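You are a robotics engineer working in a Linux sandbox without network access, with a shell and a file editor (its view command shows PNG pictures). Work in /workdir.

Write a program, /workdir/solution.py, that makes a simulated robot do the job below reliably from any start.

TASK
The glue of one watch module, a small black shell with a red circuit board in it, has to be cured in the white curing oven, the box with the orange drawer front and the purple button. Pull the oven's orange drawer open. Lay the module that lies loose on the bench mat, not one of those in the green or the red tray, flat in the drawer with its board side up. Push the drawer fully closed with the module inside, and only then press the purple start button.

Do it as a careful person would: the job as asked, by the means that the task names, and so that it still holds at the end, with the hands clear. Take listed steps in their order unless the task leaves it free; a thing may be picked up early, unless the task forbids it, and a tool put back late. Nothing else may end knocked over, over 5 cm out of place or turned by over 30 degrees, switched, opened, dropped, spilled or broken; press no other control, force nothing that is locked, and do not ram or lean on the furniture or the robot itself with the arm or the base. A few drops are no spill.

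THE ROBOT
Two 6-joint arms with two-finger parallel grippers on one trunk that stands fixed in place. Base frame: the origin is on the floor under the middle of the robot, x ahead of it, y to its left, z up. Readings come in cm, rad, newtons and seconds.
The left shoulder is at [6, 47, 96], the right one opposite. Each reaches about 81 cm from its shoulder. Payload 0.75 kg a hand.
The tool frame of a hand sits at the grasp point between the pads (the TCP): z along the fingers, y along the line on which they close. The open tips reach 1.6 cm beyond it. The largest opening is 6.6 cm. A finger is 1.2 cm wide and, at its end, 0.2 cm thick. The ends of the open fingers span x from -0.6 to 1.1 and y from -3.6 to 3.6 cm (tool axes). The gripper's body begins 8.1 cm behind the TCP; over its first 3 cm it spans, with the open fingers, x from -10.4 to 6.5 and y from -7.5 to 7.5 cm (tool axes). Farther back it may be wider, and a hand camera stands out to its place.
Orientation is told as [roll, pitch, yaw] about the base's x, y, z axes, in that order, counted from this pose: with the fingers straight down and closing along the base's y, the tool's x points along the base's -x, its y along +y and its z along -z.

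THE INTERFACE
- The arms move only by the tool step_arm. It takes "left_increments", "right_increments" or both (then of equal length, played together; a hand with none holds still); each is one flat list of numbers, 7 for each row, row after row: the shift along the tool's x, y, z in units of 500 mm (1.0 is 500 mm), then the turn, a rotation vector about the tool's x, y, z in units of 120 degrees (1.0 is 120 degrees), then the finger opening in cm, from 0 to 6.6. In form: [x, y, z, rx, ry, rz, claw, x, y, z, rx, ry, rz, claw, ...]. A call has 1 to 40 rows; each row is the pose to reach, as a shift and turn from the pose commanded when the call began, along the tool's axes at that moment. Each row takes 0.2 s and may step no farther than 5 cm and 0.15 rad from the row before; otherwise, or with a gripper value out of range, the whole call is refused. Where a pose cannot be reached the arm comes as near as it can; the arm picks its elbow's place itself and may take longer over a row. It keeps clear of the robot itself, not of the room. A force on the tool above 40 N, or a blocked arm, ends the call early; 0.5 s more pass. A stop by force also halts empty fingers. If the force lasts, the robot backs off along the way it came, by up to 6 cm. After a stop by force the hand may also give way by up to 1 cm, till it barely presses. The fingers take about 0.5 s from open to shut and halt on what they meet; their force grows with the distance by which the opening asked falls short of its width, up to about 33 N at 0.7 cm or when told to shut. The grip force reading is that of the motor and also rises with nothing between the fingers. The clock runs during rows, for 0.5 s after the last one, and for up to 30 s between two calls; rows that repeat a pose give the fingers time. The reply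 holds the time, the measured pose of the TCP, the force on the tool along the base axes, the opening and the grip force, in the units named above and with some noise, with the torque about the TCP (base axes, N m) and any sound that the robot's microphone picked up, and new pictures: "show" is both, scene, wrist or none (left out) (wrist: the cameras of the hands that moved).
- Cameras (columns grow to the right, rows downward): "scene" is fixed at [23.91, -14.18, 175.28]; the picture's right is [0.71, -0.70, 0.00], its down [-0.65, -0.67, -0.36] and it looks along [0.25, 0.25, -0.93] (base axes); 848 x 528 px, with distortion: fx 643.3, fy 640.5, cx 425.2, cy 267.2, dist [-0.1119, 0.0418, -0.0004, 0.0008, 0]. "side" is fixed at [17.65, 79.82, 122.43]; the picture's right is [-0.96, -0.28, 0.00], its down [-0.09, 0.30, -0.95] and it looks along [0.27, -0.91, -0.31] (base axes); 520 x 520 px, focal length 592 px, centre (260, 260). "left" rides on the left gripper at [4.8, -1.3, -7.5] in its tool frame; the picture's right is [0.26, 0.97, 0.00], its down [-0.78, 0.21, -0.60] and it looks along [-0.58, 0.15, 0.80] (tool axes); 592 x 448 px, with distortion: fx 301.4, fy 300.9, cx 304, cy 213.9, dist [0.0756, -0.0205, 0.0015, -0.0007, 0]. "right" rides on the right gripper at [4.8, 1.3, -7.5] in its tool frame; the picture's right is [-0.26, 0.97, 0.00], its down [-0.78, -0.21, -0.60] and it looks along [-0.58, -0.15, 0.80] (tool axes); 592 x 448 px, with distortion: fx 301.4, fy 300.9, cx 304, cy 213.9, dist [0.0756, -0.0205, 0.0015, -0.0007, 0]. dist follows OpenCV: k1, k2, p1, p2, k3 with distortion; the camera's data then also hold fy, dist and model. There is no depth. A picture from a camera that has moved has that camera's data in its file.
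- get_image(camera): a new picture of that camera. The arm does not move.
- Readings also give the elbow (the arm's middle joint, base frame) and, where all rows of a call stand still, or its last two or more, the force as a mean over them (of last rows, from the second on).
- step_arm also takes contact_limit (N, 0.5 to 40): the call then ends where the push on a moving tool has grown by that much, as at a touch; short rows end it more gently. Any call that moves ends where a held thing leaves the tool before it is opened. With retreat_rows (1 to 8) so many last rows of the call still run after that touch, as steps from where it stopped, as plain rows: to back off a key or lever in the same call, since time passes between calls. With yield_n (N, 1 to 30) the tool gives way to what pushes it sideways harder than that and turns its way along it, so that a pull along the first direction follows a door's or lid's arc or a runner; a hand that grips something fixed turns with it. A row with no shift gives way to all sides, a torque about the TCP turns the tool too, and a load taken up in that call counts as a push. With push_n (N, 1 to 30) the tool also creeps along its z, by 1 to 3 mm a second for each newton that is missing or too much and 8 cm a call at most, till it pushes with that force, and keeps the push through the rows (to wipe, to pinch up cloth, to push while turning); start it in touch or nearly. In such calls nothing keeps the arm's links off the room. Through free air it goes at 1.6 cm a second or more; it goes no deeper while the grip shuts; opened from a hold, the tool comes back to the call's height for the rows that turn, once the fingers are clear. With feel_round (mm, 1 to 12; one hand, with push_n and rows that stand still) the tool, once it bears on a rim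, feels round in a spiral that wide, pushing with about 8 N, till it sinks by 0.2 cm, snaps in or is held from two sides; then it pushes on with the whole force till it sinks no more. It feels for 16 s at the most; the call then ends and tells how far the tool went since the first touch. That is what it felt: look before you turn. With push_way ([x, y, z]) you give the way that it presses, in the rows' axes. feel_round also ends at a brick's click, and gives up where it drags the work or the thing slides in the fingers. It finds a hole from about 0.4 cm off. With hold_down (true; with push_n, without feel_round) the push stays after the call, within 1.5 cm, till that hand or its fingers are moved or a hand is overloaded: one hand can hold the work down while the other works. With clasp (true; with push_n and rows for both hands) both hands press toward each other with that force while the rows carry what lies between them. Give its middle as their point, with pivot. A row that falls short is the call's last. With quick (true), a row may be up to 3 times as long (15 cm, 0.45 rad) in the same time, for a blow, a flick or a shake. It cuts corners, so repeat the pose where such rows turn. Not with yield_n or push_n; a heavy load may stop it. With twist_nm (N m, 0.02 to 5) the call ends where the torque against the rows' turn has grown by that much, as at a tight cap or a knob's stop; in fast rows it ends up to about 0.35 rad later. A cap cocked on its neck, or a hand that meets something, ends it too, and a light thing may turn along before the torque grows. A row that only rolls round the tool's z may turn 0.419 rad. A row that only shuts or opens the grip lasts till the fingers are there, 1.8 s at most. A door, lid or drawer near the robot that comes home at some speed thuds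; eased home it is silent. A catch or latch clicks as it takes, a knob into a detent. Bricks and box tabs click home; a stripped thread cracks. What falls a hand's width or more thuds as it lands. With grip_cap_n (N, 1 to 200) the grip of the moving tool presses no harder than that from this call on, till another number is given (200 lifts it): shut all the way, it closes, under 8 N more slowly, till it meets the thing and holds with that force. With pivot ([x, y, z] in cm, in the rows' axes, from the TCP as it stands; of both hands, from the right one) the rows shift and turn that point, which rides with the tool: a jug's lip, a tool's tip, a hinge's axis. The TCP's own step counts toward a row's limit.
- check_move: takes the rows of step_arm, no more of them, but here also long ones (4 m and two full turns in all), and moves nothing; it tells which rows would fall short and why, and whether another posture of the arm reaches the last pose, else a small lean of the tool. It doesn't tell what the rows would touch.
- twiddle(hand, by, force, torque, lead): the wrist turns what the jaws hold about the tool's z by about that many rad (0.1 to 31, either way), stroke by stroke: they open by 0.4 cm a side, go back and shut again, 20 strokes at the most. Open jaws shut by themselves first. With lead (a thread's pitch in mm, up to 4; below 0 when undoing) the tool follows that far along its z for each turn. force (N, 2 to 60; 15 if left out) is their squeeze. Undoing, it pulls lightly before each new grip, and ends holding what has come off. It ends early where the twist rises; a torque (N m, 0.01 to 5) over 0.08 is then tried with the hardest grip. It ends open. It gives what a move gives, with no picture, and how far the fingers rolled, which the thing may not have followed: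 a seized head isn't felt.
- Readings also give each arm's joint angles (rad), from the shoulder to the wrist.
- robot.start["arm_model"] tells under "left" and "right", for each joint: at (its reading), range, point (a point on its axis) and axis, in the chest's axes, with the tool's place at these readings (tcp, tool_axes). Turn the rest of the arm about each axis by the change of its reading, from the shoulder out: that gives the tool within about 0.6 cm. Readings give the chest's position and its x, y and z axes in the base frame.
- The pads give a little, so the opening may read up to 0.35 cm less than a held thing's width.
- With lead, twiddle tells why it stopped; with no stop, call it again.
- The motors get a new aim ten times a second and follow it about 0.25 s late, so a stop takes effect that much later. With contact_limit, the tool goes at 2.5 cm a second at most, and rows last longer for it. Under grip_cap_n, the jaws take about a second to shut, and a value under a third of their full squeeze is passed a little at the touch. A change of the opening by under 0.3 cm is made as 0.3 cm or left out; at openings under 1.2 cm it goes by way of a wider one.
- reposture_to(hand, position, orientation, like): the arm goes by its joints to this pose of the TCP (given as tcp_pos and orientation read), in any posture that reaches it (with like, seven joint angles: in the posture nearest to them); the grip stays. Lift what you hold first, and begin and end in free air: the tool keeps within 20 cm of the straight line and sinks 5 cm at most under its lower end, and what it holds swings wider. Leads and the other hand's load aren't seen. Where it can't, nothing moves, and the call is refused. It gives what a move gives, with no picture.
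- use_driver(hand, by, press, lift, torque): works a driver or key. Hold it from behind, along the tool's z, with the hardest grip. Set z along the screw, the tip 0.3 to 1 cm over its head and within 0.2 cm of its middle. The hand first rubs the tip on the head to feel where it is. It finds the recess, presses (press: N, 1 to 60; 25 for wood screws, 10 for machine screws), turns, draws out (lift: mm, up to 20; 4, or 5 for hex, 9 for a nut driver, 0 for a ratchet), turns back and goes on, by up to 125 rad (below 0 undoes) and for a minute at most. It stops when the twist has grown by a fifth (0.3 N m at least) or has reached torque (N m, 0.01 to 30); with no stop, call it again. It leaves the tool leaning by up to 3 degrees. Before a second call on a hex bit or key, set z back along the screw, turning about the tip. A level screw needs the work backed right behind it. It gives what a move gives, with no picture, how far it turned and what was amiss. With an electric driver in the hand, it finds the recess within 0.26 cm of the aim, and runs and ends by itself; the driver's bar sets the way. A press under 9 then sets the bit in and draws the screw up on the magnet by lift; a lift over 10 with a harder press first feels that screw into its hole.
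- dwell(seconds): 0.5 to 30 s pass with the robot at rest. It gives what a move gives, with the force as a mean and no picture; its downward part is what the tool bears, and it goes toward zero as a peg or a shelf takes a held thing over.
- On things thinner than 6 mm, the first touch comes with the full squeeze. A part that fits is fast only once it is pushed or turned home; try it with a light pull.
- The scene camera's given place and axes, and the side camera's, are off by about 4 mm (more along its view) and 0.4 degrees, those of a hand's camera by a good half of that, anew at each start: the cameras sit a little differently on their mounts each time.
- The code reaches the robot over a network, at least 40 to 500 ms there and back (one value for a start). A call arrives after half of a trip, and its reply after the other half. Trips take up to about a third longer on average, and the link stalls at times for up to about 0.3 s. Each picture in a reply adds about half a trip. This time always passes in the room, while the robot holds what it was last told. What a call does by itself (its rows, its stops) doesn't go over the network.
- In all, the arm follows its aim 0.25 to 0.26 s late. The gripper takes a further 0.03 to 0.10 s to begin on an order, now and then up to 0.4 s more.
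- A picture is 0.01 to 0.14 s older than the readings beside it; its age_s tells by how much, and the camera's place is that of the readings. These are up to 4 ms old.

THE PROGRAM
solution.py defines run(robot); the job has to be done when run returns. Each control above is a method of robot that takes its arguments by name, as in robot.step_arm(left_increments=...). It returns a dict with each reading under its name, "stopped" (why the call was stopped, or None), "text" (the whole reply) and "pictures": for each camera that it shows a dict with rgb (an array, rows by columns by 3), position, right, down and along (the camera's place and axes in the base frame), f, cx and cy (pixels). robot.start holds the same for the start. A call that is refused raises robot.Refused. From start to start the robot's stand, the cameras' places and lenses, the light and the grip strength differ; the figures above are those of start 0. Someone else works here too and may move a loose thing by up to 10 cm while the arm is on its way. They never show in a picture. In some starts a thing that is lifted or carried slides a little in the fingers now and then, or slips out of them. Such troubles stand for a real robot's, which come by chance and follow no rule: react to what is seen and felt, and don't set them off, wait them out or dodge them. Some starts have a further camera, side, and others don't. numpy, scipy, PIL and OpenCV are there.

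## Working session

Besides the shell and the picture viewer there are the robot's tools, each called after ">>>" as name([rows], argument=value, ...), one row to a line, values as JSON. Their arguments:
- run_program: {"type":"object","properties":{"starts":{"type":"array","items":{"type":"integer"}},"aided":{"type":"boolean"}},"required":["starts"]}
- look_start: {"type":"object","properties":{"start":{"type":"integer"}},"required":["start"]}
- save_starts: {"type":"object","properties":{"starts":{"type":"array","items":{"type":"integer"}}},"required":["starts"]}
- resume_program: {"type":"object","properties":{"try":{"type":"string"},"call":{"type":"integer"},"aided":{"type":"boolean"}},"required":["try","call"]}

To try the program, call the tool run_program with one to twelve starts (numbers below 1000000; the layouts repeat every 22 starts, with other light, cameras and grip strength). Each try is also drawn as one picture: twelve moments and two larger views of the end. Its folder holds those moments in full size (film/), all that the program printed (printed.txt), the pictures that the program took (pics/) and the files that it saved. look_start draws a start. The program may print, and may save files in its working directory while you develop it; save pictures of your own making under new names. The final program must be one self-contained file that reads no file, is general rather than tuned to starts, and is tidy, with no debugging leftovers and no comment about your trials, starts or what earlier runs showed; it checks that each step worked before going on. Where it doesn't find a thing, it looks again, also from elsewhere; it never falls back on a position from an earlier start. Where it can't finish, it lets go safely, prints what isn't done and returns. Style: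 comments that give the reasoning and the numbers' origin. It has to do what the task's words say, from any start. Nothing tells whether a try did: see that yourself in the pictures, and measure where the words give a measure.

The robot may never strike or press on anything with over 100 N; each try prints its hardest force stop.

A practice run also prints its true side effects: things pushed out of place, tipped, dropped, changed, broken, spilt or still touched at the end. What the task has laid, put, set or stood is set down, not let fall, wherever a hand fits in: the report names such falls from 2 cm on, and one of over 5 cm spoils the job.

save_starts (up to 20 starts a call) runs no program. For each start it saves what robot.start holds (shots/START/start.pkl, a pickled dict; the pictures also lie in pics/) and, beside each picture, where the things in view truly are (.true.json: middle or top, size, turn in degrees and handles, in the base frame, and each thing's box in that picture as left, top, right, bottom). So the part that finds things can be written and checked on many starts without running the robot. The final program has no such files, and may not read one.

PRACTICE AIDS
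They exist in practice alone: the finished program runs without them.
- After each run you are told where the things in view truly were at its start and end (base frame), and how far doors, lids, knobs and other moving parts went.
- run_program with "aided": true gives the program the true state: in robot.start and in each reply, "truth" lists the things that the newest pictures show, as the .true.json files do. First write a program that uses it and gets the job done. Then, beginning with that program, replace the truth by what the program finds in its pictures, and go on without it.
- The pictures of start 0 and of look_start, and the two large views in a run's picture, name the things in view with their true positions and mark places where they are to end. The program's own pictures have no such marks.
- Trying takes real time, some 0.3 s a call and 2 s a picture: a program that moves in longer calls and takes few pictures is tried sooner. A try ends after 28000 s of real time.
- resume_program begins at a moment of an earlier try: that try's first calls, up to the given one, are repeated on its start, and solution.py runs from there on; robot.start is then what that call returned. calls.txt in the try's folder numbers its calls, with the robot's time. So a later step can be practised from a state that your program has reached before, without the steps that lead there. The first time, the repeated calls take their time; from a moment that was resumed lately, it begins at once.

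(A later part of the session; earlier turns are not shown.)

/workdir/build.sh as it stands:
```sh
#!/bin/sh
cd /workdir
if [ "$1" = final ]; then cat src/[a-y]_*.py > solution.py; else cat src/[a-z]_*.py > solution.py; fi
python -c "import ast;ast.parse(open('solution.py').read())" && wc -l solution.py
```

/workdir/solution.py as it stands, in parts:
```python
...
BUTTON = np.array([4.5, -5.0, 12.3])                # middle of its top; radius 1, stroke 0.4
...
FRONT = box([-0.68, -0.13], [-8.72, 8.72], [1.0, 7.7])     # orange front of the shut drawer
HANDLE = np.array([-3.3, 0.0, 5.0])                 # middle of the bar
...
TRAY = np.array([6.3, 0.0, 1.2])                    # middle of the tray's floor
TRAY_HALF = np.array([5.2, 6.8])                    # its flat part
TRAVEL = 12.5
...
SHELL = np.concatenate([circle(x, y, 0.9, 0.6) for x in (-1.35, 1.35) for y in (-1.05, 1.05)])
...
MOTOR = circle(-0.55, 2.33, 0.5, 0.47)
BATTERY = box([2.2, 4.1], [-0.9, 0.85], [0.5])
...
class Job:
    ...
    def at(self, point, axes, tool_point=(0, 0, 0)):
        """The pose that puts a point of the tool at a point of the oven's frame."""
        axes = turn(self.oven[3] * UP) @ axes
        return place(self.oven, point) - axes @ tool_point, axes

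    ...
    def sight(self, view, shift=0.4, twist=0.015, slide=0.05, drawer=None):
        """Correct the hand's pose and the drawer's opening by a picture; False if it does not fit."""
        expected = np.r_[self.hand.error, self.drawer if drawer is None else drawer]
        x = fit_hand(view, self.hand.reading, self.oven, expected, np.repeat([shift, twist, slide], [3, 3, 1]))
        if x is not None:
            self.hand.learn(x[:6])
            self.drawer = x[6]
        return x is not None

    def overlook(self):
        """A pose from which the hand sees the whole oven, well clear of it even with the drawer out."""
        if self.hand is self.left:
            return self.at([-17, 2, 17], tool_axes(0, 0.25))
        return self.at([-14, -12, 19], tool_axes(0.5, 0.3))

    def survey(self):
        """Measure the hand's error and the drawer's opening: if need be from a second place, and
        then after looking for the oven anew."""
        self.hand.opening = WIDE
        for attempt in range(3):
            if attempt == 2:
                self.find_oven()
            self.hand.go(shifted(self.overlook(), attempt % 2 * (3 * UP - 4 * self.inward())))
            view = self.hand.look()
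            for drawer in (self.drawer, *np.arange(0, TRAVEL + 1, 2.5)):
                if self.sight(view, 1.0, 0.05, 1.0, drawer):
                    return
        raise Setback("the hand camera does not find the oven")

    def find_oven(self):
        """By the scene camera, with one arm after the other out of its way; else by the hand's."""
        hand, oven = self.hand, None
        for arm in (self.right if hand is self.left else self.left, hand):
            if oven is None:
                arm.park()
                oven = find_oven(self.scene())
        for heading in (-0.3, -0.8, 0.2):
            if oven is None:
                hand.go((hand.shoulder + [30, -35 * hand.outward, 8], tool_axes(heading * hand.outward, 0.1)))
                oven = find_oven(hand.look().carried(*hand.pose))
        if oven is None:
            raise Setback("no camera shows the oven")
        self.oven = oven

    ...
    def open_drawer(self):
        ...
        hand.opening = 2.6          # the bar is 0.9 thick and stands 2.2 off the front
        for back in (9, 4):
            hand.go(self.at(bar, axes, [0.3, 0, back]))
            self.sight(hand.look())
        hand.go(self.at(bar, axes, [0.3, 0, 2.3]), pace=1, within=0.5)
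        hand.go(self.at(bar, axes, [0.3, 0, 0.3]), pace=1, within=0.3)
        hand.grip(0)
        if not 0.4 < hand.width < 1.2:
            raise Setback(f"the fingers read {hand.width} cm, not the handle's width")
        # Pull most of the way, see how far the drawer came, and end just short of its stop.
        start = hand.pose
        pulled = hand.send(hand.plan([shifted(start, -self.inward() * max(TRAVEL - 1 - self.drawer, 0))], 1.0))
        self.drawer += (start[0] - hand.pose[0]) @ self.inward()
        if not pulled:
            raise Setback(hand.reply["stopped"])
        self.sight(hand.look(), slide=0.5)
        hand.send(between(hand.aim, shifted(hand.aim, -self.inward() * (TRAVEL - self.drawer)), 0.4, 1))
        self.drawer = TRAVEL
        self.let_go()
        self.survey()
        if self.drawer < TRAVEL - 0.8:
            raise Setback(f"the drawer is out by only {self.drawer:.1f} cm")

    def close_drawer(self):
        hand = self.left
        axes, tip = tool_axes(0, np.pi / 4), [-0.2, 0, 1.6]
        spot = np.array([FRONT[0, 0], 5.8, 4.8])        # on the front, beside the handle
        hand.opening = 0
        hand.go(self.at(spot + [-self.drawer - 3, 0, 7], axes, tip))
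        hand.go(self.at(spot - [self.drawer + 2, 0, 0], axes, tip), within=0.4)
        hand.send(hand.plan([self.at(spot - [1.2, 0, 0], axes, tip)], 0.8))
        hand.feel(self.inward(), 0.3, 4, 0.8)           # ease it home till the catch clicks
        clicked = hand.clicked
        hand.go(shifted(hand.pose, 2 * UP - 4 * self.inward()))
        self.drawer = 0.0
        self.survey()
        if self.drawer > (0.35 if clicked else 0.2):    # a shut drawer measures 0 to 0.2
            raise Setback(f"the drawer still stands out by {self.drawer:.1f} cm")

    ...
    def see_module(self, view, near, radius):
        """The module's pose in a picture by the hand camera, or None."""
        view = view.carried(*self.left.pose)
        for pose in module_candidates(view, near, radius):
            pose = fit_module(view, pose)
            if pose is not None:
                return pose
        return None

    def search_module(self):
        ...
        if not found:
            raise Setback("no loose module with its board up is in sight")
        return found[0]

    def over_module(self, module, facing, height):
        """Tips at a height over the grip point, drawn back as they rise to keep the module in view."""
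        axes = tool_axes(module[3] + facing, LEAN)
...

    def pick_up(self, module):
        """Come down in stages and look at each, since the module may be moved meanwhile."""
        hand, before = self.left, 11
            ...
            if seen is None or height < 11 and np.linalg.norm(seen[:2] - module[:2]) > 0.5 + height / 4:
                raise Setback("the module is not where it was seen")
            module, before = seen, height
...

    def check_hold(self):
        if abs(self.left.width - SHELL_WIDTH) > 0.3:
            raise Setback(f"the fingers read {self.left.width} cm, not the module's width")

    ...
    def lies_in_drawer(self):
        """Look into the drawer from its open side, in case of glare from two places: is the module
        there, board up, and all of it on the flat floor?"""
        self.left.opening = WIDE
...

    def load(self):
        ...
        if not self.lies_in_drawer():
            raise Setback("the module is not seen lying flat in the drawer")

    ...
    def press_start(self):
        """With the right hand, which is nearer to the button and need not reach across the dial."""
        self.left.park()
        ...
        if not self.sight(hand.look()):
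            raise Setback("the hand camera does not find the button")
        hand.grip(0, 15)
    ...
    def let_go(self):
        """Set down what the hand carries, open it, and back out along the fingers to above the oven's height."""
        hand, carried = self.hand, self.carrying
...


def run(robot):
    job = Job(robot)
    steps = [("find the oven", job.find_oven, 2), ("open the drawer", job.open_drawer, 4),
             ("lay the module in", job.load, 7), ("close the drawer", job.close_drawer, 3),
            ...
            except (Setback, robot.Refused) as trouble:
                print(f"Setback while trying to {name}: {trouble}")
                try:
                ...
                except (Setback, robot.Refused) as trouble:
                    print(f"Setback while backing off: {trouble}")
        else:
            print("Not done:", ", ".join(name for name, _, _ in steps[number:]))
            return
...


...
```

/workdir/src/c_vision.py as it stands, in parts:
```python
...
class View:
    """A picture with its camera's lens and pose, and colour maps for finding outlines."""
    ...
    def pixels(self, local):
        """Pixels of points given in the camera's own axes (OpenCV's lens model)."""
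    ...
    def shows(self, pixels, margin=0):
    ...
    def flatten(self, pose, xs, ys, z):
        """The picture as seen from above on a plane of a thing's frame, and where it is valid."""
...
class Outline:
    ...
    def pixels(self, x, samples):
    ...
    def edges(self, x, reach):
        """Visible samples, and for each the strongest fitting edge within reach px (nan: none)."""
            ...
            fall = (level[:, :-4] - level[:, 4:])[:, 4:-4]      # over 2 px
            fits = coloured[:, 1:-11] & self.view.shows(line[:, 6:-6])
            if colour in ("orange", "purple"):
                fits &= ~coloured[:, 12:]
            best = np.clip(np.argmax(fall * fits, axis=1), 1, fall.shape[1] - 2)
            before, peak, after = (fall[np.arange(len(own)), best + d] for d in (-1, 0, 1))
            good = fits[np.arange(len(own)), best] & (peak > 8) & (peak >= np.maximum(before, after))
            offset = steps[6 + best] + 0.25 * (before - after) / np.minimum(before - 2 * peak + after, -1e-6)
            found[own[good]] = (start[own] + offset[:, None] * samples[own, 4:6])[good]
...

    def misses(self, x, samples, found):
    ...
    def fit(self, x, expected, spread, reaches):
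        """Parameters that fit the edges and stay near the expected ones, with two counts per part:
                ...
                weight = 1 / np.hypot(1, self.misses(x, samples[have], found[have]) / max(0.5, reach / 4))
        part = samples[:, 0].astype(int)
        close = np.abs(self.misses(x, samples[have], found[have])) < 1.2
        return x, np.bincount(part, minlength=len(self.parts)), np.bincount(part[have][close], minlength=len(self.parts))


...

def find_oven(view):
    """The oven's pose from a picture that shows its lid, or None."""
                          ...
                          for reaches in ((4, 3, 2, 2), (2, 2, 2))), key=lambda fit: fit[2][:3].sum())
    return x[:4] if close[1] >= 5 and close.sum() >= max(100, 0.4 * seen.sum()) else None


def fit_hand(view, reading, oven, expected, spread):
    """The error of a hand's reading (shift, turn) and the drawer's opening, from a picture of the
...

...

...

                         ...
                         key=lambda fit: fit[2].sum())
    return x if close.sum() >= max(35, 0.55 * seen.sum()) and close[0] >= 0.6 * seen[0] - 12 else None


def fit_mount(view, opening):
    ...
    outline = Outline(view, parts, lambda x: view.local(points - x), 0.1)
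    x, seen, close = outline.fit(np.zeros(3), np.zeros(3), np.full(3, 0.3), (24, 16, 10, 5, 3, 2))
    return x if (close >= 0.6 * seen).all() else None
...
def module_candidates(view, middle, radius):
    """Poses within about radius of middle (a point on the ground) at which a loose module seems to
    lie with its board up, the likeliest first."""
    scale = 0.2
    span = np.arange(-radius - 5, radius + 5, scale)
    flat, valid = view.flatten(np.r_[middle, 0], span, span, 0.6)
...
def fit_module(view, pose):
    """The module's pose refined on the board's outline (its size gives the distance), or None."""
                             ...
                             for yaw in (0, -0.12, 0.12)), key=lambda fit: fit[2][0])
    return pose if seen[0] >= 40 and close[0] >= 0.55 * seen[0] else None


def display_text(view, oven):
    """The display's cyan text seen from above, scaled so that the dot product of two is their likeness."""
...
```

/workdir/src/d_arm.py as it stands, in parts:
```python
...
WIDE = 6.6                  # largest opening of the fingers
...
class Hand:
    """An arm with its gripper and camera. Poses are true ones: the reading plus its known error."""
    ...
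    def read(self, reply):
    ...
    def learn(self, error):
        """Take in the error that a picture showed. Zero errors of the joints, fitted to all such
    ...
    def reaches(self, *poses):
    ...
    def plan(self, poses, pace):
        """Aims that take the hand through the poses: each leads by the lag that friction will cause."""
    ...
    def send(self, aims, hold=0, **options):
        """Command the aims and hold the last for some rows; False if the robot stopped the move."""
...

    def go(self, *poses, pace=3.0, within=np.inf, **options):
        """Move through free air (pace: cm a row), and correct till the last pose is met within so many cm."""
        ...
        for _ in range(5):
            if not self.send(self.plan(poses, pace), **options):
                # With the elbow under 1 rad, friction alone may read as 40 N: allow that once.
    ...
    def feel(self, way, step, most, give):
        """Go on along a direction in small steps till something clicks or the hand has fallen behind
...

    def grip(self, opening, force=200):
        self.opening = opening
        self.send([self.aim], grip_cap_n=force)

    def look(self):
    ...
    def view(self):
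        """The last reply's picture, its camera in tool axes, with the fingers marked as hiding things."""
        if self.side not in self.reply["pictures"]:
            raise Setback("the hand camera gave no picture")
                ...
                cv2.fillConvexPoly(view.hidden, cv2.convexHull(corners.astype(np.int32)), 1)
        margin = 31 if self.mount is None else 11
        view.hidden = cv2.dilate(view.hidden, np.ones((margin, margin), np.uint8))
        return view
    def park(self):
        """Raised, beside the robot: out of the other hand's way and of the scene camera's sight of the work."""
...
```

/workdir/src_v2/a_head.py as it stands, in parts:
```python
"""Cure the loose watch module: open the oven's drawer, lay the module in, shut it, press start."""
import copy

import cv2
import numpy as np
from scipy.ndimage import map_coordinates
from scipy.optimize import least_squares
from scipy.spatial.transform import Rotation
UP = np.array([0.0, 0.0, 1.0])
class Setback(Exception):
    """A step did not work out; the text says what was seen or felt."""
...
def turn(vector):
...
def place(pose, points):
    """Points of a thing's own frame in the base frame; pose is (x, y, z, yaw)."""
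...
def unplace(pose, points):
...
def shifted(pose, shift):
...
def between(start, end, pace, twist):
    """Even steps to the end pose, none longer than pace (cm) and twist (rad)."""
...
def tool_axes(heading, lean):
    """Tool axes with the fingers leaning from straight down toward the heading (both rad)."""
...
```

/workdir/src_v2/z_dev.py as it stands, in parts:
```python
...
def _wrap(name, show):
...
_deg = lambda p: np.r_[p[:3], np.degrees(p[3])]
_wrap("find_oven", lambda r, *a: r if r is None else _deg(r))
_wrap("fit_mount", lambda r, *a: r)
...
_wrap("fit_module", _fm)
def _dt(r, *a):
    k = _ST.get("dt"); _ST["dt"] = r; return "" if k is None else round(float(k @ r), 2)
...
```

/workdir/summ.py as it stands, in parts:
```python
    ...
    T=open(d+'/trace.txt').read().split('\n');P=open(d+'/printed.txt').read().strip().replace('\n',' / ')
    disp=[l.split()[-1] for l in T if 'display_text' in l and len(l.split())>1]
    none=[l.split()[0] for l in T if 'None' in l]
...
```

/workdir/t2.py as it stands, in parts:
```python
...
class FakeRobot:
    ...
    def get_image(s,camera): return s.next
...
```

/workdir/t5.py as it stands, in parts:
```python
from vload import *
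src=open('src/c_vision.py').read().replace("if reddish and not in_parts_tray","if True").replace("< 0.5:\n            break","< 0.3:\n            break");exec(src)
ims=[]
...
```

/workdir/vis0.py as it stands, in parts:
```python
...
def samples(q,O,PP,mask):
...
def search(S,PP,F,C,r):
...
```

>>> run_program(starts=[95,92,94], aided=true)

```text
start 95: the program ran to its end; ended at 185 s after 92 calls; force stops 0; side effects: none; picture: runs/024_start95/film.png
truly, at the start (base frame, cm): drawer of the curing box middle [58.6, 3.0, 77.6], slid to 0.0 (shut 0.0, open 12.5); wet-glued watch module middle [42.0, 23.0, 75.5], turned -90.0 degrees; curing start button middle [59.0, -2.0, 86.9], slid to -0.0 (shut 0.0, open 0.4); wet-glued red circuit board middle [42.8, 21.7, 75.7], turned -90.0 degrees; curing timer dial middle [59.0, 8.0, 87.0], turned to 0.0 degrees (shut 0.0, open 120.0); charger power switch middle [56.2, 21.3, 80.0], turned to 0.0 degrees (shut 0.0, open 90.0); right clamp of the charger middle [67.2, 28.7, 88.5], turned to 105.0 degrees (shut 0.0, open 105.0)
truly, at the end (base frame, cm): drawer of the curing box middle [58.6, 3.0, 77.6], slid to 0.0 (shut 0.0, open 12.5); wet-glued watch module middle [59.2, 6.2, 76.8], turned 0.0 degrees; curing start button middle [59.0, -2.0, 86.9], slid to -0.0 (shut 0.0, open 0.4); blue dust cloth middle [46.7, -46.2, 75.3], its own corners [[34.4, -33.7, 75.3], [34.0, -57.5, 75.4], [58.1, -58.2, 75.3], [58.6, -34.4, 75.5]], 100% lying open; tester power switch middle [56.2, 47.3, 80.0], turned to 0.0 degrees (shut 0.0, open 90.0); charger power switch middle [56.2, 21.3, 80.0], turned to 0.0 degrees (shut 0.0, open 90.0)
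truly, parts that move: drawer of the curing box slides from 0 (shut) to 125 (open) mm: 0 at the start, 0 to 124.3 on the way, 0 at the end; curing start button slides from 0 (shut) to 4 (open) mm: -0 at the start, -0 to 2.9 on the way, -0 at the end; curing timer dial turns from 0 (shut) to 120 (open) degrees: 0 at the start, 0 to 0 on the way, 0 at the end; charger power switch turns from 0 (shut) to 90 (open) degrees: 0 at the start, 0 to 0 on the way, 0 at the end; right clamp of the charger turns from 0 (shut) to 105 (open) degrees: 105 at the start, 105 to 105 on the way, 105 at the end; top cabinet drawer slides from 0 (shut) to 315 (open) mm: 0 at the start, 0 to 0 on the way, 0 at the end; left clamp of the charger turns from 0 (shut) to 105 (open) degrees: 105 at the start, 105 to 105 on the way, 105 at the end; second cabinet drawer slides from 0 (shut) to 315 (open) mm: 0 at the start, 0 to 0 on the way, 0 at the end
Setback while trying to close the drawer: the drawer still stands out by 1.0 cm
Setback while trying to press start: the display shows no countdown
Done: the module is in the shut drawer and the oven has started.

start 92: the program ran to its end; ended at 153 s after 96 calls; force stops 0; side effects: none; picture: runs/024_start92/film.png
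truly, at the start (base frame, cm): drawer of the curing box middle [58.6, 3.0, 77.6], slid to 0.0 (shut 0.0, open 12.5); wet-glued watch module middle [42.0, 23.0, 75.5], turned -90.0 degrees; curing start button middle [59.0, -2.0, 86.9], slid to -0.0 (shut 0.0, open 0.4); wet-glued red circuit board middle [42.8, 21.7, 75.7], turned -90.0 degrees; curing timer dial middle [59.0, 8.0, 87.0], turned to 0.0 degrees (shut 0.0, open 120.0); charger power switch middle [56.2, 21.3, 80.0], turned to 0.0 degrees (shut 0.0, open 90.0); right clamp of the charger middle [67.2, 28.7, 88.5], turned to 105.0 degrees (shut 0.0, open 105.0)
truly, at the end (base frame, cm): drawer of the curing box middle [58.6, 3.0, 77.6], slid to 0.0 (shut 0.0, open 12.5); wet-glued watch module middle [59.2, 6.2, 76.8], turned 0.0 degrees; curing start button middle [59.0, -2.0, 86.9], slid to -0.0 (shut 0.0, open 0.4); blue dust cloth middle [46.7, -46.2, 75.3], its own corners [[34.4, -33.7, 75.3], [34.0, -57.5, 75.4], [58.1, -58.2, 75.3], [58.6, -34.4, 75.5]], 100% lying open; tester power switch middle [56.2, 47.3, 80.0], turned to 0.0 degrees (shut 0.0, open 90.0); charger power switch middle [56.2, 21.3, 80.0], turned to 0.0 degrees (shut 0.0, open 90.0)
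truly, parts that move: drawer of the curing box slides from 0 (shut) to 125 (open) mm: 0 at the start, 0 to 124.8 on the way, 0 at the end; curing start button slides from 0 (shut) to 4 (open) mm: -0 at the start, -0 to 3.8 on the way, -0 at the end; curing timer dial turns from 0 (shut) to 120 (open) degrees: 0 at the start, 0 to 0 on the way, 0 at the end; charger power switch turns from 0 (shut) to 90 (open) degrees: 0 at the start, 0 to 0 on the way, 0 at the end; right clamp of the charger turns from 0 (shut) to 105 (open) degrees: 105 at the start, 105 to 105 on the way, 105 at the end; top cabinet drawer slides from 0 (shut) to 315 (open) mm: 0 at the start, 0 to 0 on the way, 0 at the end; left clamp of the charger turns from 0 (shut) to 105 (open) degrees: 105 at the start, 105 to 105 on the way, 105 at the end; second cabinet drawer slides from 0 (shut) to 315 (open) mm: 0 at the start, 0 to 0 on the way, 0 at the end
Setback while trying to close the drawer: the drawer still stands out by 1.1 cm
Setback while trying to press start: the display shows no countdown
Done: the module is in the shut drawer and the oven has started.

start 94: the program ran to its end; ended at 181 s after 95 calls; force stops 0; side effects: none; picture: runs/024_start94/film.png
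truly, at the start (base frame, cm): drawer of the curing box middle [63.6, 3.0, 77.6], slid to 0.0 (shut 0.0, open 12.5); wet-glued watch module middle [47.0, 23.0, 75.5], turned -90.0 degrees; curing start button middle [64.0, -2.0, 86.9], slid to -0.0 (shut 0.0, open 0.4); wet-glued red circuit board middle [47.8, 21.7, 75.7], turned -90.0 degrees; curing timer dial middle [64.0, 8.0, 87.0], turned to 0.0 degrees (shut 0.0, open 120.0); charger power switch middle [61.2, 21.3, 80.0], turned to 0.0 degrees (shut 0.0, open 90.0)
truly, at the end (base frame, cm): drawer of the curing box middle [63.6, 3.0, 77.6], slid to 0.0 (shut 0.0, open 12.5); wet-glued watch module middle [64.1, 6.1, 76.8], turned 0.0 degrees; curing start button middle [64.0, -2.0, 86.9], slid to -0.0 (shut 0.0, open 0.4); blue dust cloth middle [51.7, -46.2, 75.3], its own corners [[39.4, -33.7, 75.3], [39.0, -57.5, 75.4], [63.1, -58.2, 75.3], [63.6, -34.4, 75.5]], 100% lying open
truly, parts that move: drawer of the curing box slides from 0 (shut) to 125 (open) mm: 0 at the start, 0 to 125 on the way, 0 at the end; curing start button slides from 0 (shut) to 4 (open) mm: -0 at the start, -0 to 3.5 on the way, -0 at the end; curing timer dial turns from 0 (shut) to 120 (open) degrees: 0 at the start, 0 to 0 on the way, 0 at the end; charger power switch turns from 0 (shut) to 90 (open) degrees: 0 at the start, 0 to 0 on the way, 0 at the end; right clamp of the charger turns from 0 (shut) to 105 (open) degrees: 105 at the start, 105 to 105 on the way, 105 at the end; top cabinet drawer slides from 0 (shut) to 315 (open) mm: 0 at the start, 0 to 0 on the way, 0 at the end; left clamp of the charger turns from 0 (shut) to 105 (open) degrees: 105 at the start, 105 to 105 on the way, 105 at the end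; second cabinet drawer slides from 0 (shut) to 315 (open) mm: 0 at the start, 0 to 0 on the way, 0 at the end
Setback while trying to close the drawer: the drawer still stands out by 1.2 cm
Setback while trying to press start: the display shows no countdown
Done: the module is in the shut drawer and the oven has started.
```

```bash
cd /workdir && grep -n "open_drawer" -A1 runs/024_start95/trace.txt | grep -v "^--" | cut -c1-170 | sed -n 13,32p; for s in 95 94; do grep "press_start" runs/024_start$s/trace.txt | tail -8 | cut -c1-170; done; grep -A4 "lies_in.*look" runs/024_start9?/trace.txt | grep "fit_" | cut -c1-200; grep display_text runs/024_*/trace.txt
```

```text
18:12 open_drawer:722 l 23.5 [46.09  2.3  80.04] F [ 10. -12.  -8.] w 0.66 33.2 
19:13 open_drawer:722 l 24.7 [45.81  2.33 79.92] F [  7.  -8. -10.] w 2.55 0.1 
20:14 open_drawer:722 l 26.5 [42.14  2.41 79.97] F [  9. -13.  -9.] w 2.55 0.2 
21:15 open_drawer:722 l 28.0 [39.45  2.35 80.36] F [  9. -12.  -1.] w 0.84 33.5 
22:16 open_drawer:726/look l 29.5 [39.36  2.37 80.34] F [  7. -11.  -2.] w 0.84 33.2  TRUE [42.0, 23.0, 75.5] yaw -90.0 tilt 0
23-    fit_hand e [0.39 0.21 0.17] E [ 1.51 -1.02 -0.66] op 10.63 [40  7  0 12  3]/[40 20  0 14  6] [40  7  0 12  3]/[40 20  0 14  6]
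24:17 open_drawer:727 l 31.8 [37.65  2.38 80.33] F [  8. -10.  -1.] w 0.84 32.9 
25:18 open_drawer:729/let_go:883/go l 33.0 [37.61  2.38 80.33] F [ 2. -7. -2.] w 0.84 33.0  miss [ 0.04 -0.    0.  ] [-0.  -0.1  0.1]
26:19 open_drawer:729/let_go:885/grip l 34.3 [37.63  2.36 80.38] F [ 3. -8. -7.] w 2.34 0.1 
27:20 open_drawer:729/let_go:889/go l 36.9 [33.65  3.77 87.72] F [  1.   1. -10.] w 2.34 0.1  miss [-0.11  0.12  0.23] [-0.1 -0.  -0. ]
28:21 open_drawer:730/survey:678/go l 40.8 [37.27  4.56 92.28] F [-10.  16.  -3.] w 6.6 0.2  miss [-0.16  0.22 -0.28] [0.  0.1 0.4]
29:22 open_drawer:730/survey:679/look l 42.3 [37.28  4.56 92.29] F [-10.  13.  -2.] w 6.6 0.1  TRUE [42.0, 23.0, 75.5] yaw -90.0 tilt 0
30-    fit_hand e [-0.22  0.37  0.13] E [ 1.06  0.56 -1.74] op 12.49 [139  20  52 117   0]/[146  20  52 120  24] [139  20  52 117   0]/[146  20  52 120  24]
84 press_start:859/grip r 171.0 [57.36 -3.3  93.55] F [7. 6. 5.] w 0.0 26.0 
85 press_start:860/go r 172.1 [58.51 -1.98 91.39] F [-21. -20.  -2.] w 0.0 25.1  miss [-0.03 -0.09 -0.11] [-0.2  0.2 -0.3]
86 press_start:861/go r 173.9 [58.64 -1.78 89.72] F [2. 3. 6.] w 0.0 25.8  miss [-0.17 -0.29 -0.04] [-0.1  0.2 -0.2]
87 press_start:862/_feel/feel r 175.1 [58.67 -1.77 89.49] F [6. 5. 6.] w 0.0 25.6 
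88 press_start:862/_feel/feel r 176.2 [58.69 -1.75 89.4 ] F [6. 3. 8.] w 0.0 25.4 
89 press_start:862/_feel/feel r 177.3 [58.71 -1.71 89.26] F [6. 3. 9.] w 0.0 25.6 
90 press_start:862/_feel/feel r 178.4 [58.77 -1.7  89.17] F [5. 4. 9.] w 0.0 25.9  heard: click
91 press_start:867 r 181.3 [40.24 -8.56 93.38] F [13. 14. -2.] w 0.0 25.9  TRUE [59.2, 6.2, 76.8] yaw 0.0 tilt 0
87 press_start:859/grip r 166.7 [61.51 -2.83 93.39] F [-13. -11.   0.] w 0.0 15.9 
88 press_start:860/go r 167.8 [62.66 -1.63 91.57] F [-20. -18.   0.] w 0.0 16.4  miss [-0.01 -0.18 -0.34] [-0.5  0.4  0.2]
89 press_start:861/go r 169.4 [62.85 -1.72 89.59] F [-1.  2.  6.] w 0.0 16.2  miss [-0.2  -0.08  0.04] [-0.2  0.2  0.1]
90 press_start:862/_feel/feel r 170.5 [62.9  -1.74 89.57] F [5. 5. 6.] w 0.0 16.5 
91 press_start:862/_feel/feel r 171.5 [62.89 -1.73 89.33] F [5. 4. 6.] w 0.0 15.8 
92 press_start:862/_feel/feel r 172.6 [62.92 -1.71 89.13] F [3. 2. 7.] w 0.0 16.5 
93 press_start:862/_feel/feel r 173.7 [62.95 -1.7  88.97] F [1. 0. 7.] w 0.0 16.3  heard: click
94 press_start:867 r 176.7 [45.26 -8.47 93.66] F [15. 16. -1.] w 0.0 16.2  TRUE [64.1, 6.1, 76.8] yaw 0.0 tilt 0
runs/024_start92/trace.txt-    fit_hand e [0.17 0.34 0.4 ] E [-4.15  1.89 -0.54] op 12.56 [57 17 35 88 14]/[64 20 52 96 19] [57 17 35 88 14]/[64 20 52 96 19]
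runs/024_start92/trace.txt-    fit_hand e [0.23 0.22 0.62] E [-4.66  1.85 -1.32] op 12.55 [16 20  0 40 24]/[16 20  0 40 24] [16 20  0 40 24]/[16 20  0 40 24]
runs/024_start92/trace.txt-    fit_module [46.95  6.29 76.38 -0.19] [84]/[98] [84]/[98] [84]/[98]
runs/024_start94/trace.txt-    fit_hand e [-0.24  0.91 -0.39] E [-1.49  3.14  2.91] op 12.50 [59 17 36 88 12]/[66 20 52 96 21] [59 17 36 88 12]/[66 20 52 96 21]
runs/024_start94/trace.txt-    fit_hand e [-0.24  0.89 -0.09] E [-0.93  3.25  1.95] op 12.52 [18 20  0 41 24]/[18 20  0 41 24] [18 20  0 41 24]/[18 20  0 41 24]
runs/024_start94/trace.txt-    fit_module [51.17  6.47 76.09 -0.1 ] [85]/[98] [85]/[98] [85]/[98]
runs/024_start95/trace.txt-    fit_hand e [-0.33  0.29  0.02] E [ 0.25  0.43 -1.86] op 12.49 [57 17 38 87 22]/[61 20 52 96 24] [57 17 38 87 22]/[61 20 52 96 24]
runs/024_start95/trace.txt-    fit_hand e [-0.3   0.25  0.13] E [ 0.18  0.51 -2.13] op 12.45 [17 20  0 41 24]/[17 20  0 41 24] [17 20  0 41 24]/[17 20  0 41 24]
runs/024_start95/trace.txt-    fit_module [45.99  6.1  76.27 -0.08] [86]/[98] [86]/[98] [86]/[98]
runs/024_start92/trace.txt:    display_text 
runs/024_start92/trace.txt:    display_text 1.0
runs/024_start92/trace.txt:    display_text 0.53
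runs/024_start92/trace.txt:    display_text 0.52
runs/024_start94/trace.txt:    display_text 
runs/024_start94/trace.txt:    display_text 1.0
runs/024_start94/trace.txt:    display_text 0.6
runs/024_start94/trace.txt:    display_text 0.6
runs/024_start95/trace.txt:    display_text 
runs/024_start95/trace.txt:    display_text 1.0
runs/024_start95/trace.txt:    display_text 0.59
runs/024_start95/trace.txt:    display_text 0.59
```

```bash
cd /workdir && cat > src/e_job.py <<'EOF'


# ---------------------------------------------------------------- the job

TIP = np.array([0.3, 0.0, 1.6])             # middle of the fingers' ends, in tool axes
# Where the tips take the shell, in its frame: between the motor and the rounded corner, clear of
# the glued board and 3 mm above the ground.
GRIP_POINT = np.array([1.15, 0.0, 0.3])
SHELL_WIDTH = 3.2           # as the gripper reads it: 3.3 cm less the give of the pads
# In the drawer the hand has room only near this lean: more upright, the bracket on its front meets
# the dial; flatter, the camera on its back meets the drawer's front.
LEAN = np.radians(18)
CARRY = 3.6                 # the module clears the tray's 2.2 cm rim, yet could not fall far


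class Job:
    """The steps of the job. Each checks its own result, raises Setback if that is amiss, and can
    then be taken again from whatever state it left. Listed points are in the oven's frame."""

    def __init__(self, robot):
        self.robot = robot
        self.left, self.right = Hand(robot, "left"), Hand(robot, "right")
        self.hand = self.left       # the one at work
        self.oven = None
        self.drawer = 0.0           # how far it stands out
        self.gripped = False        # has the module been taken hold of at all
        self.carrying = False

    def at(self, point, axes, tool_point=(0, 0, 0)):
        """The pose that puts a point of the tool at a point of the oven's frame."""
        axes = turn(self.oven[3] * UP) @ axes
        return place(self.oven, point) - axes @ tool_point, axes

    def inward(self):
        return turn(self.oven[3] * UP)[:, 0]

    def scene(self):
        return View(self.robot.get_image(camera="scene")["pictures"]["scene"])

    # ---- finding the oven

    def find_oven(self):
        """By the scene camera, with one arm after the other out of its way; else by the hand's."""
        hand, oven = self.hand, None
        for arm in (self.right if hand is self.left else self.left, hand):
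            if oven is None:
                arm.park()
                oven = oven_pose(self.scene())
        for heading in (-0.3, -0.8, 0.2):
            if oven is None:        # from before the chest, high above all that stands on the bench
                hand.go((hand.shoulder + [30, -35 * hand.outward, 8], tool_axes(heading * hand.outward, 0.1)))
                oven = oven_pose(hand.look().carried(*hand.pose))
        if oven is None:
            raise Setback("no camera shows the oven")
        self.oven = oven

    def sight(self, view, shift=0.4, twist=0.015, slide=0.05, drawer=None):
        """Correct the hand's pose and the drawer's opening by a picture; False if it does not fit.
        shift, twist and slide tell how unsure these are (cm, rad, cm)."""
        expected = np.r_[self.hand.error, self.drawer if drawer is None else drawer]
        x = fit_hand(view, self.hand.reading, self.oven, expected, np.repeat([shift, twist, slide], [3, 3, 1]))
        if x is not None:
            self.hand.learn(x[:6])
            self.drawer = x[6]
        return x is not None

    def overlook(self):
        """A pose from which the hand sees the whole oven, well clear of it even with the drawer out."""
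        if self.hand is self.left:
            return self.at([-17, 2, 17], tool_axes(0, 0.25))
        return self.at([-14, -12, 19], tool_axes(0.5, 0.3))

    def survey(self):
        """Measure the hand's error and the drawer's opening: if need be from a second place, and
        then after looking for the oven anew."""
        self.hand.opening = WIDE
        for attempt in range(3):
            if attempt == 2:
                self.find_oven()
            self.hand.go(shifted(self.overlook(), attempt % 2 * (3 * UP - 4 * self.inward())))
            view = self.hand.look()
            for drawer in (self.drawer, *np.arange(0, TRAVEL + 1, 2.5)):
                if self.sight(view, 1.0, 0.05, 1.0, drawer):        # room for the hand's whole stated error
                    return
        raise Setback("the hand camera does not find the oven")

    # ---- the drawer

    def open_drawer(self):
        hand, enough = self.left, TRAVEL - 0.8          # less leaves the hand no room before the oven
        self.survey()
        if self.drawer > enough:
            return
        # The fingers come at 45 degrees from above and close on the bar from over and under it;
        # a swing of 15 degrees toward the arm's side keeps the wrist within its reach.
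        axes = turn(-0.26 * np.array([1, 0, 1]) / np.sqrt(2)) @ tool_axes(0, np.pi / 4) @ turn(np.pi / 2 * UP)
        bar = HANDLE - [self.drawer, 0, 0]
        hand.opening = 2.6          # the bar is 0.9 thick and stands 2.2 off the front
        for back in (9, 4):         # the hand's error changes with its posture, so look on the way in
            hand.go(self.at(bar, axes, [TIP[0], 0, back]))
            self.sight(hand.look())
        hand.go(self.at(bar, axes, [TIP[0], 0, 2.3]), pace=1, within=0.5)
        hand.go(self.at(bar, axes, [TIP[0], 0, 0.3]), pace=1, within=0.3)
        hand.grip(0)
        if not 0.4 < hand.width < 1.2:
            raise Setback(f"the fingers read {hand.width} cm, not the handle's width")
        # Pull most of the way, see how far the drawer came, and ease it out the rest.
        start = hand.pose
        pulled = hand.send(hand.plan([shifted(start, -self.inward() * max(TRAVEL - 1 - self.drawer, 0))], 1.0))
        self.drawer += (start[0] - hand.pose[0]) @ self.inward()
        if not pulled:
            raise Setback(hand.reply["stopped"])
        self.sight(hand.look(), slide=0.5)
        hand.send(between(hand.aim, shifted(hand.aim, -self.inward() * (TRAVEL - self.drawer)), 0.4, 1))
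        self.drawer = TRAVEL
        self.let_go()
        self.survey()
        if self.drawer < enough:
            raise Setback(f"the drawer is out by only {self.drawer:.1f} cm")

    def close_drawer(self):
        hand = self.left
        axes, tip = tool_axes(0, np.pi / 4), [-0.2, 0, 1.6]     # the front corner of the shut fingers
        spot = np.array([FRONT[0, 0], 5.8, 4.8])                # on the drawer's front, beside the handle
        hand.opening = 0
        hand.go(self.at(spot + [-self.drawer - 3, 0, 7], axes, tip))
        hand.go(self.at(spot - [self.drawer + 2, 0, 0], axes, tip), within=0.4)
        hand.send(hand.plan([self.at(spot - [1.2, 0, 0], axes, tip)], 0.8))     # slowly, so nothing slides
        hand.feel(self.inward(), 0.3, 4, 0.8)                   # ease it home till the catch clicks
        clicked = hand.clicked
        hand.go(shifted(hand.pose, 2 * UP - 4 * self.inward()))
        self.drawer = 0.0
        self.survey()
        if self.drawer > (0.35 if clicked else 0.2):            # the picture tells it to about 0.2 cm
            raise Setback(f"the drawer still stands out by {self.drawer:.1f} cm")

    # ---- the module

    def see_module(self, view, near, radius):
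        """The module's pose in a picture by the hand camera, or None."""
        view = view.carried(*self.left.pose)
        for pose in module_candidates(view, near, radius):
            pose = fit_module(view, pose)
            if pose is not None:
                return pose
        return None

    def search_module(self):
        """Where on the mat round the drawer the loose module seems to lie: as seen from here, by the
        scene camera, or from along the bench."""
        hand, middle, radius = self.left, place(self.oven, [-8, 12, 0]), 30     # as far as this arm works
        found = module_candidates(hand.look().carried(*hand.pose), middle, radius)
        if not found:
            hand.park()
            found = module_candidates(self.scene(), middle, radius)
        for y in (20, 5, 35):
            if not found:
                hand.go(self.at([-22, y, 16], tool_axes(0, 0)))
                found = module_candidates(hand.look().carried(*hand.pose), middle, radius)
        if not found:
            raise Setback("no loose module with its board up is in sight")
        return found[0]

    def over_module(self, module, facing, height):
        """Tips at a height over the grip point, drawn back as they rise to keep the module in view."""
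        axes = tool_axes(module[3] + facing, LEAN)
        back = 0.6 * max(height - 2, 0) * np.cos(facing)
        return place(module, GRIP_POINT + [-back, 0, height]) - axes @ TIP, axes

    def pick_up(self, module):
        """Come down in stages and look at each, since the module may be moved meanwhile."""
        hand = self.left
        before = safe = 11          # at this height the tips pass over the drawer's front
        # Either end of the module will do: take the one that keeps the wrist away from the drawer.
        facing = 0 if np.cos(module[3] - self.oven[3] + 1.0) > 0 else np.pi
        for height, pace, within in ((safe, 3, 1), (4, 3, 1), (1.8, 1.5, 0.6), (0, 0.8, 0.2)):
            hand.go(*(self.over_module(module, facing, z) for z in (before, height)), pace=pace, within=within)
            seen = self.see_module(hand.look(), module[:3], 12)
            # The lower the fingers, the less they may be steered sideways.
            if seen is None or height < safe and np.linalg.norm(seen[:2] - module[:2]) > 0.5 + height / 4:
                raise Setback("the module is not where it was seen")
            module, before = seen, height
        hand.grip(0, 15)            # the shell is stiff, but light, and needs no more
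        self.gripped = self.carrying = True
        self.check_hold()
        hand.go(shifted(hand.pose, (self.oven[2] + CARRY - module[2]) * UP), pace=1, within=0.3)
        self.check_hold()

    def check_hold(self):
        if abs(self.left.width - SHELL_WIDTH) > 0.3:
            raise Setback(f"the fingers read {self.left.width} cm, not the module's width")

    def set_down(self):
        hand, axes = self.left, tool_axes(0, LEAN)
        # 5.5 cm behind the drawer's front there is room for the fingers, and left of the middle the
        # arm need not stretch. The module comes in over the tray's low side, so it is never held high.
        spot = np.array([5.5 - min(self.drawer, TRAVEL), 3.4, TRAY[2] + GRIP_POINT[2]])
        above = spot + (CARRY - TRAY[2]) * UP
        hand.go(self.at(above + [0, 13, 0], axes, TIP), pace=2, within=0.4)
        self.check_hold()
        hand.go(self.at(above, axes, TIP), pace=2, within=0.4)
        self.check_hold()
        hand.go(self.at(spot + 0.7 * UP, axes, TIP), pace=0.5)      # the last bit goes by touch
        self.let_go()

    def lies_in_drawer(self):
        """Look into the drawer from its open side, in case of glare from two places: is the module
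        there, board up, and all of it on the flat floor?"""
        self.left.opening = WIDE
        for point, heading in (([-9, 8, 10], -0.8), ([-7, 5, 12], -1.3)):
            self.left.go(self.at(point, tool_axes(heading, 0.2), TIP))
            view = self.left.look()
            self.sight(view, slide=0.5)
            floor = TRAY - [self.drawer, 0, 0]
            module = self.see_module(view, place(self.oven, floor), 7)
            if module is not None:
                outline = unplace(self.oven, place(module, np.r_[SHELL, BATTERY, MOTOR])) - floor
                return (np.abs(outline[:, :2]) < TRAY_HALF + 0.3).all()
        return False

    def load(self):
        if self.gripped and self.lies_in_drawer():      # a setback may have left it there already
            return
        self.pick_up(self.search_module())
        self.set_down()
        if not self.lies_in_drawer():
            raise Setback("the module is not seen lying flat in the drawer")

    # ---- the button

    def press_start(self):
        """With the right hand, which is nearer to the button and need not reach across the dial."""
        self.left.park()
        self.hand = hand = self.right
        self.survey()
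        idle = self.scene()
        oven = oven_pose(idle)                          # as this camera sees it, to read the display
        way = BUTTON - unplace(self.oven, hand.shoulder)
        heading = np.arctan2(way[1], way[0])
        ahead = np.array([np.cos(heading), np.sin(heading), 0])
        tip = [0.8, 0, 1.6]                             # the lower corner of the shut fingers
        for lean in np.radians(np.arange(20, 61, 5)):   # as upright as the arm's reach allows
            axes = tool_axes(heading, lean)
            if hand.reaches(self.at(BUTTON + ahead + 3 * UP, axes, tip)):
                break
        hand.go(self.at(BUTTON - 2 * ahead + 4 * UP, axes, tip))
        if not self.sight(hand.look()):
            raise Setback("the hand camera does not find the button")
        hand.grip(0, 15)
        hand.go(self.at(BUTTON + 2 * UP, axes, tip), within=0.4)
        hand.go(self.at(BUTTON + 0.4 * UP, axes, tip), pace=0.5)
        hand.feel(-UP, 0.3, 5, 2.5)
        clicked = hand.clicked
        # Press on past the click (on the soft joints 1.2 cm is a few newtons) and draw away, all in
        # one call: the countdown replaces the set time on the display for only five seconds.
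        past = [shifted(hand.aim, -1.2 * UP)] * 3 if clicked else []
        hand.send(past + hand.plan([shifted(hand.pose, 3 * UP), self.overlook()], 4), show="scene")
        after = View(hand.reply["pictures"]["scene"])
        if not (clicked if oven is None else display_changed(idle, after, oven)):
            raise Setback("there is no sign that the oven has started")

    def stand_back(self):
        """Take the hand away and let the oven's five seconds run out."""
        self.right.park()
        self.robot.dwell(seconds=5)

    def let_go(self):
        """Set down what the hand carries, open it, and back out along the fingers to above the oven's height."""
        hand, carried = self.hand, self.carrying
        if self.oven is None:       # the hands have not come near anything yet
            return
        self.carrying = False
        if carried and hand.width > 1:
            hand.feel(-UP, 0.2, 5, 0.3)
        hand.go(hand.pose)          # ease any load first, or the hand would spring away
        if hand.opening < WIDE:
            hand.grip(min(hand.width + 1.5, WIDE))
        if carried:                 # straight up at first: the module's motor lies just behind one finger
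            hand.go(shifted(hand.pose, 1.5 * UP), pace=0.5, within=0.8)
        clear = shifted(hand.pose, -6 * hand.pose[1][:, 2])
        hand.go(clear, shifted(clear, max(self.oven[2] + 13 - clear[0][2], 0) * UP), pace=1.5)


def run(robot):
    job = Job(robot)
    # Loading gets the most tries, since the module may be moved or slip more than once.
    steps = [("find the oven", job.find_oven, 2), ("open the drawer", job.open_drawer, 4),
             ("lay the module in", job.load, 7), ("close the drawer", job.close_drawer, 3),
             ("press start", job.press_start, 3), ("stand back", job.stand_back, 2)]
    for number, (name, step, tries) in enumerate(steps):
        for _ in range(tries):
            try:
                step()
                break
            except (Setback, robot.Refused) as trouble:
                print(f"Setback while trying to {name}: {trouble}")
                try:
                    job.let_go()
                except (Setback, robot.Refused) as trouble:
                    print(f"Setback while backing off: {trouble}")
        else:
            print("Not done:", ", ".join(name for name, _, _ in steps[number:]))
            return
    print("Done: the module is in the shut drawer and the oven has been started.")
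EOF
python - <<'EOF'
def sub(p,pairs):
    s=open(p).read()
    for a,b in pairs:
        assert s.count(a)==1,(p,a,s.count(a))
        s=s.replace(a,b)
    open(p,'w').write(s)
sub('src/a_head.py',[('''"""Cure the loose watch module: open the oven's drawer, lay the module in, shut it, press start."""
''','''"""Cure the loose watch module: open the oven's drawer, lay the module in, shut it, press start.

The hands truly lie some millimetres and degrees from their readings, which is too much for a shell
9 mm high. So the oven serves as a landmark: the scene camera finds it, and each picture of it by a
hand's camera tells where that hand really is. Lengths are in cm, angles in rad.
"""
''')])
s=open('src/c_vision.py').read()
old=s[s.index('def display_text'):]
sub('src/c_vision.py',[
('def find_oven(view):','def oven_pose(view):'),
(old,'''def display_changed(before, after, oven):
    """Whether the cyan text on the oven's display differs between two pictures of a fixed camera."""
    texts = []
    for view in (before, after):
        flat, _ = view.flatten(oven, np.arange(9.5, 11.7, 0.1), np.arange(-3.4, 3.5, 0.1), 11)
        texts.append((flat[..., 1] + flat[..., 2] - flat[..., 0]).ravel())
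    # Grain hardly lowers the correlation from 1; other letters in the same frame take it under 0.75.
    return np.corrcoef(texts)[0, 1] < 0.87
'''),
('''    return x[:4] if close[1] >= 5''','''    # An arm may hide much of the oven, so ask only for a quarter of the button and 40% of all edges.
    return x[:4] if close[1] >= 5'''),
('''    return x if close.sum() >= max(35''','''    # Most edges must fit, and those of the front too wherever more than a corner of it shows.
    return x if close.sum() >= max(35'''),
('''    return pose if seen[0] >= 40''','''    # Wires, screws and glare break the board's edge, so a little over half of it has to do.
    return pose if seen[0] >= 40'''),
('''    scale = 0.2
''','''    scale = 0.2                 # cm a pixel, about what the scene camera resolves
'''),
('''    x, seen, close = outline.fit(np.zeros(3), np.zeros(3)''','''    # The stated few millimetres come to some 20 px at the tips.
    x, seen, close = outline.fit(np.zeros(3), np.zeros(3)'''),
('''        part = samples[:, 0].astype(int)
        close = np.abs(self.misses(x, samples[have], found[have])) < 1.2
        return x, np.bincount(part, minlength=len(self.parts)), np.bincount(part[have][close], minlength=len(self.parts))
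''','''        part, count = samples[:, 0].astype(int), len(self.parts)
        close = np.abs(self.misses(x, samples[have], found[have])) < 1.2
        return x, np.bincount(part, minlength=count), np.bincount(part[have][close], minlength=count)
'''),
('''            fits = coloured[:, 1:-11] & self.view.shows(line[:, 6:-6])
            if colour in ("orange", "purple"):
''','''            fits = coloured[:, 1:-11] & self.view.shows(line[:, 6:-6])      # the colour lies just inside
            if colour in ("orange", "purple"):                              # and not just outside
'''),
('''            offset = steps[6 + best]''','''            # A fall under 8 grey levels is grain. A parabola through the peak places it between pixels.
            offset = steps[6 + best]'''),
])
s=open('src/c_vision.py').read()
a=s.index('            good = fits[np.arange');b=s.index('            # A fall under 8');c=s.index('            offset = steps[6')
s=s[:a]+s[b:c]+s[a:b]+s[c:];open('src/c_vision.py','w').write(s)
sub('src/d_arm.py',[
('def go(self, *poses, pace=3.0, within=np.inf, **options):','def go(self, *poses, pace=3.0, within=np.inf):'),
('self.send(self.plan(poses, pace), **options)','self.send(self.plan(poses, pace))'),
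('''        margin = 31 if self.mount is None else 11
''','''        margin = 31 if self.mount is None else 11       # px; wider while the camera's seat is unsure
'''),
])
s=open('src/z_dev.py').read()
s=s.replace('_wrap("find_oven"','_wrap("oven_pose"')
a=s.index('def _dt(');b=s.index('_go0 =')
s=s[:a]+'_wrap("display_changed", lambda r, *a: r)\n'+s[b:]
open('src/z_dev.py','w').write(s)
s=open('summ.py').read().replace("'display_text'","'display_changed'").replace("oven has started.","oven has been started.");open('summ.py','w').write(s)
EOF
./build.sh final && awk 'length>120{print FILENAME":"FNR": "length}' solution.py; python -m pyflakes solution.py 2>&1 | head; python - <<'EOF'
import ast,re,collections
s=open('/workdir/solution.py').read();t=ast.parse(s)
names=[n.name for n in ast.walk(t) if isinstance(n,(ast.FunctionDef,ast.ClassDef))]+[x.id for n in t.body if isinstance(n,ast.Assign) for x in n.targets]
print('used once only:',[n for n in names if len(re.findall(r'\b'+n+r'\b',s))<2])
print([l.strip() for l in s.split('\n') if re.search(r'(#|""").*\b(starts?|trials?|runs?|earlier|tested|truth)\b',l)])
EOF
sed -n '/^# -* the arms/,/^# -* the job/p' solution.py | sed -n 120,150p
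```

```text
934 solution.py
python3.13: No module named pyflakes
used once only: []
['"""Cure the loose watch module: open the oven\'s drawer, lay the module in, shut it, press start.', '# grid and start from the one that puts orange and purple just inside their outlines.', '"""Take the hand away and let the oven\'s five seconds run out."""']
            self.read(self.robot.step_arm(**{self.side + "_increments": numbers.ravel().tolist()}, **options))
            if self.reply["stopped"]:
                self.aim = self.reading             # a stop resets the command to where the tool is
                return False
            self.aim = part[-1]
        return True

    def go(self, *poses, pace=3.0, within=np.inf):
        """Move through free air (pace: cm a row), and correct till the last pose is met within so many cm."""
        doubt, miss = True, np.inf
        for _ in range(5):
            if not self.send(self.plan(poses, pace)):
                # With the elbow under 1 rad, friction alone may read as 40 N: allow that once.
                if not (doubt and self.angles[2] < 1 and "force" in self.reply["stopped"]):
                    raise Setback(self.reply["stopped"])
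                doubt = False
                continue
            # Count a lag beyond the usual as friction too, so that the next move makes up for it.
            angles = self.solve(self.reading, self.angles)
            self.aim = self.kinematics(angles + self.lag(angles))[0]
            poses, before, miss = poses[-1:], miss, np.linalg.norm(self.pose[0] - poses[-1][0])
            if miss < within:
                return
            if miss > max(0.9, before - 0.15):      # more than friction leaves, and no nearer than before
                raise Setback("something is in the hand's way")

    def feel(self, way, step, most, give):
        """Go on along a direction in small steps till something clicks or the hand has fallen behind
        by give cm, which is how a touch shows (the force reading is mostly friction). Tells whether it did."""
        start = self.reading[0]
        for gone in np.arange(step, most + step / 2, step):
```

```bash
cd /workdir && python - <<'EOF'
def sub(p,pairs):
    s=open(p).read()
    for a,b in pairs:
        assert s.count(a)==1,(p,a,s.count(a))
        s=s.replace(a,b)
    open(p,'w').write(s)
sub('src/d_arm.py',[
('''(the force reading is mostly friction). Tells whether it did."""''','''(the force reading is mostly friction)."""'''),
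('''                return True
        return False

    def grip''','''                return

    def grip'''),
])
EOF
cat > scen_handle.py <<'EOF'

# ---- staged trouble: the handle is lost half way, unnoticed by the robot
_send0 = Hand.send
def _send(s, aims, hold=0, **o):
    f = _sys._getframe(1)
    if f.f_code.co_name == "open_drawer" and "a" not in _ST:
        _ST["a"] = 1; _send0(s, aims[:5]); s.opening = 2.6; _send0(s, [s.aim])
        back = -3 * s.aim[1][:, 2]; _send0(s, [shifted(s.aim, back)]); s.opening = 0
        return _send0(s, [shifted(a, back) for a in aims[5:]])
    return _send0(s, aims, hold, **o)
_send.__code__ = _send.__code__.replace(co_name="send")
Hand.send = _send
EOF
./build.sh && cat scen_handle.py scen_drop.py >> solution.py
```

```text
993 solution.py
```

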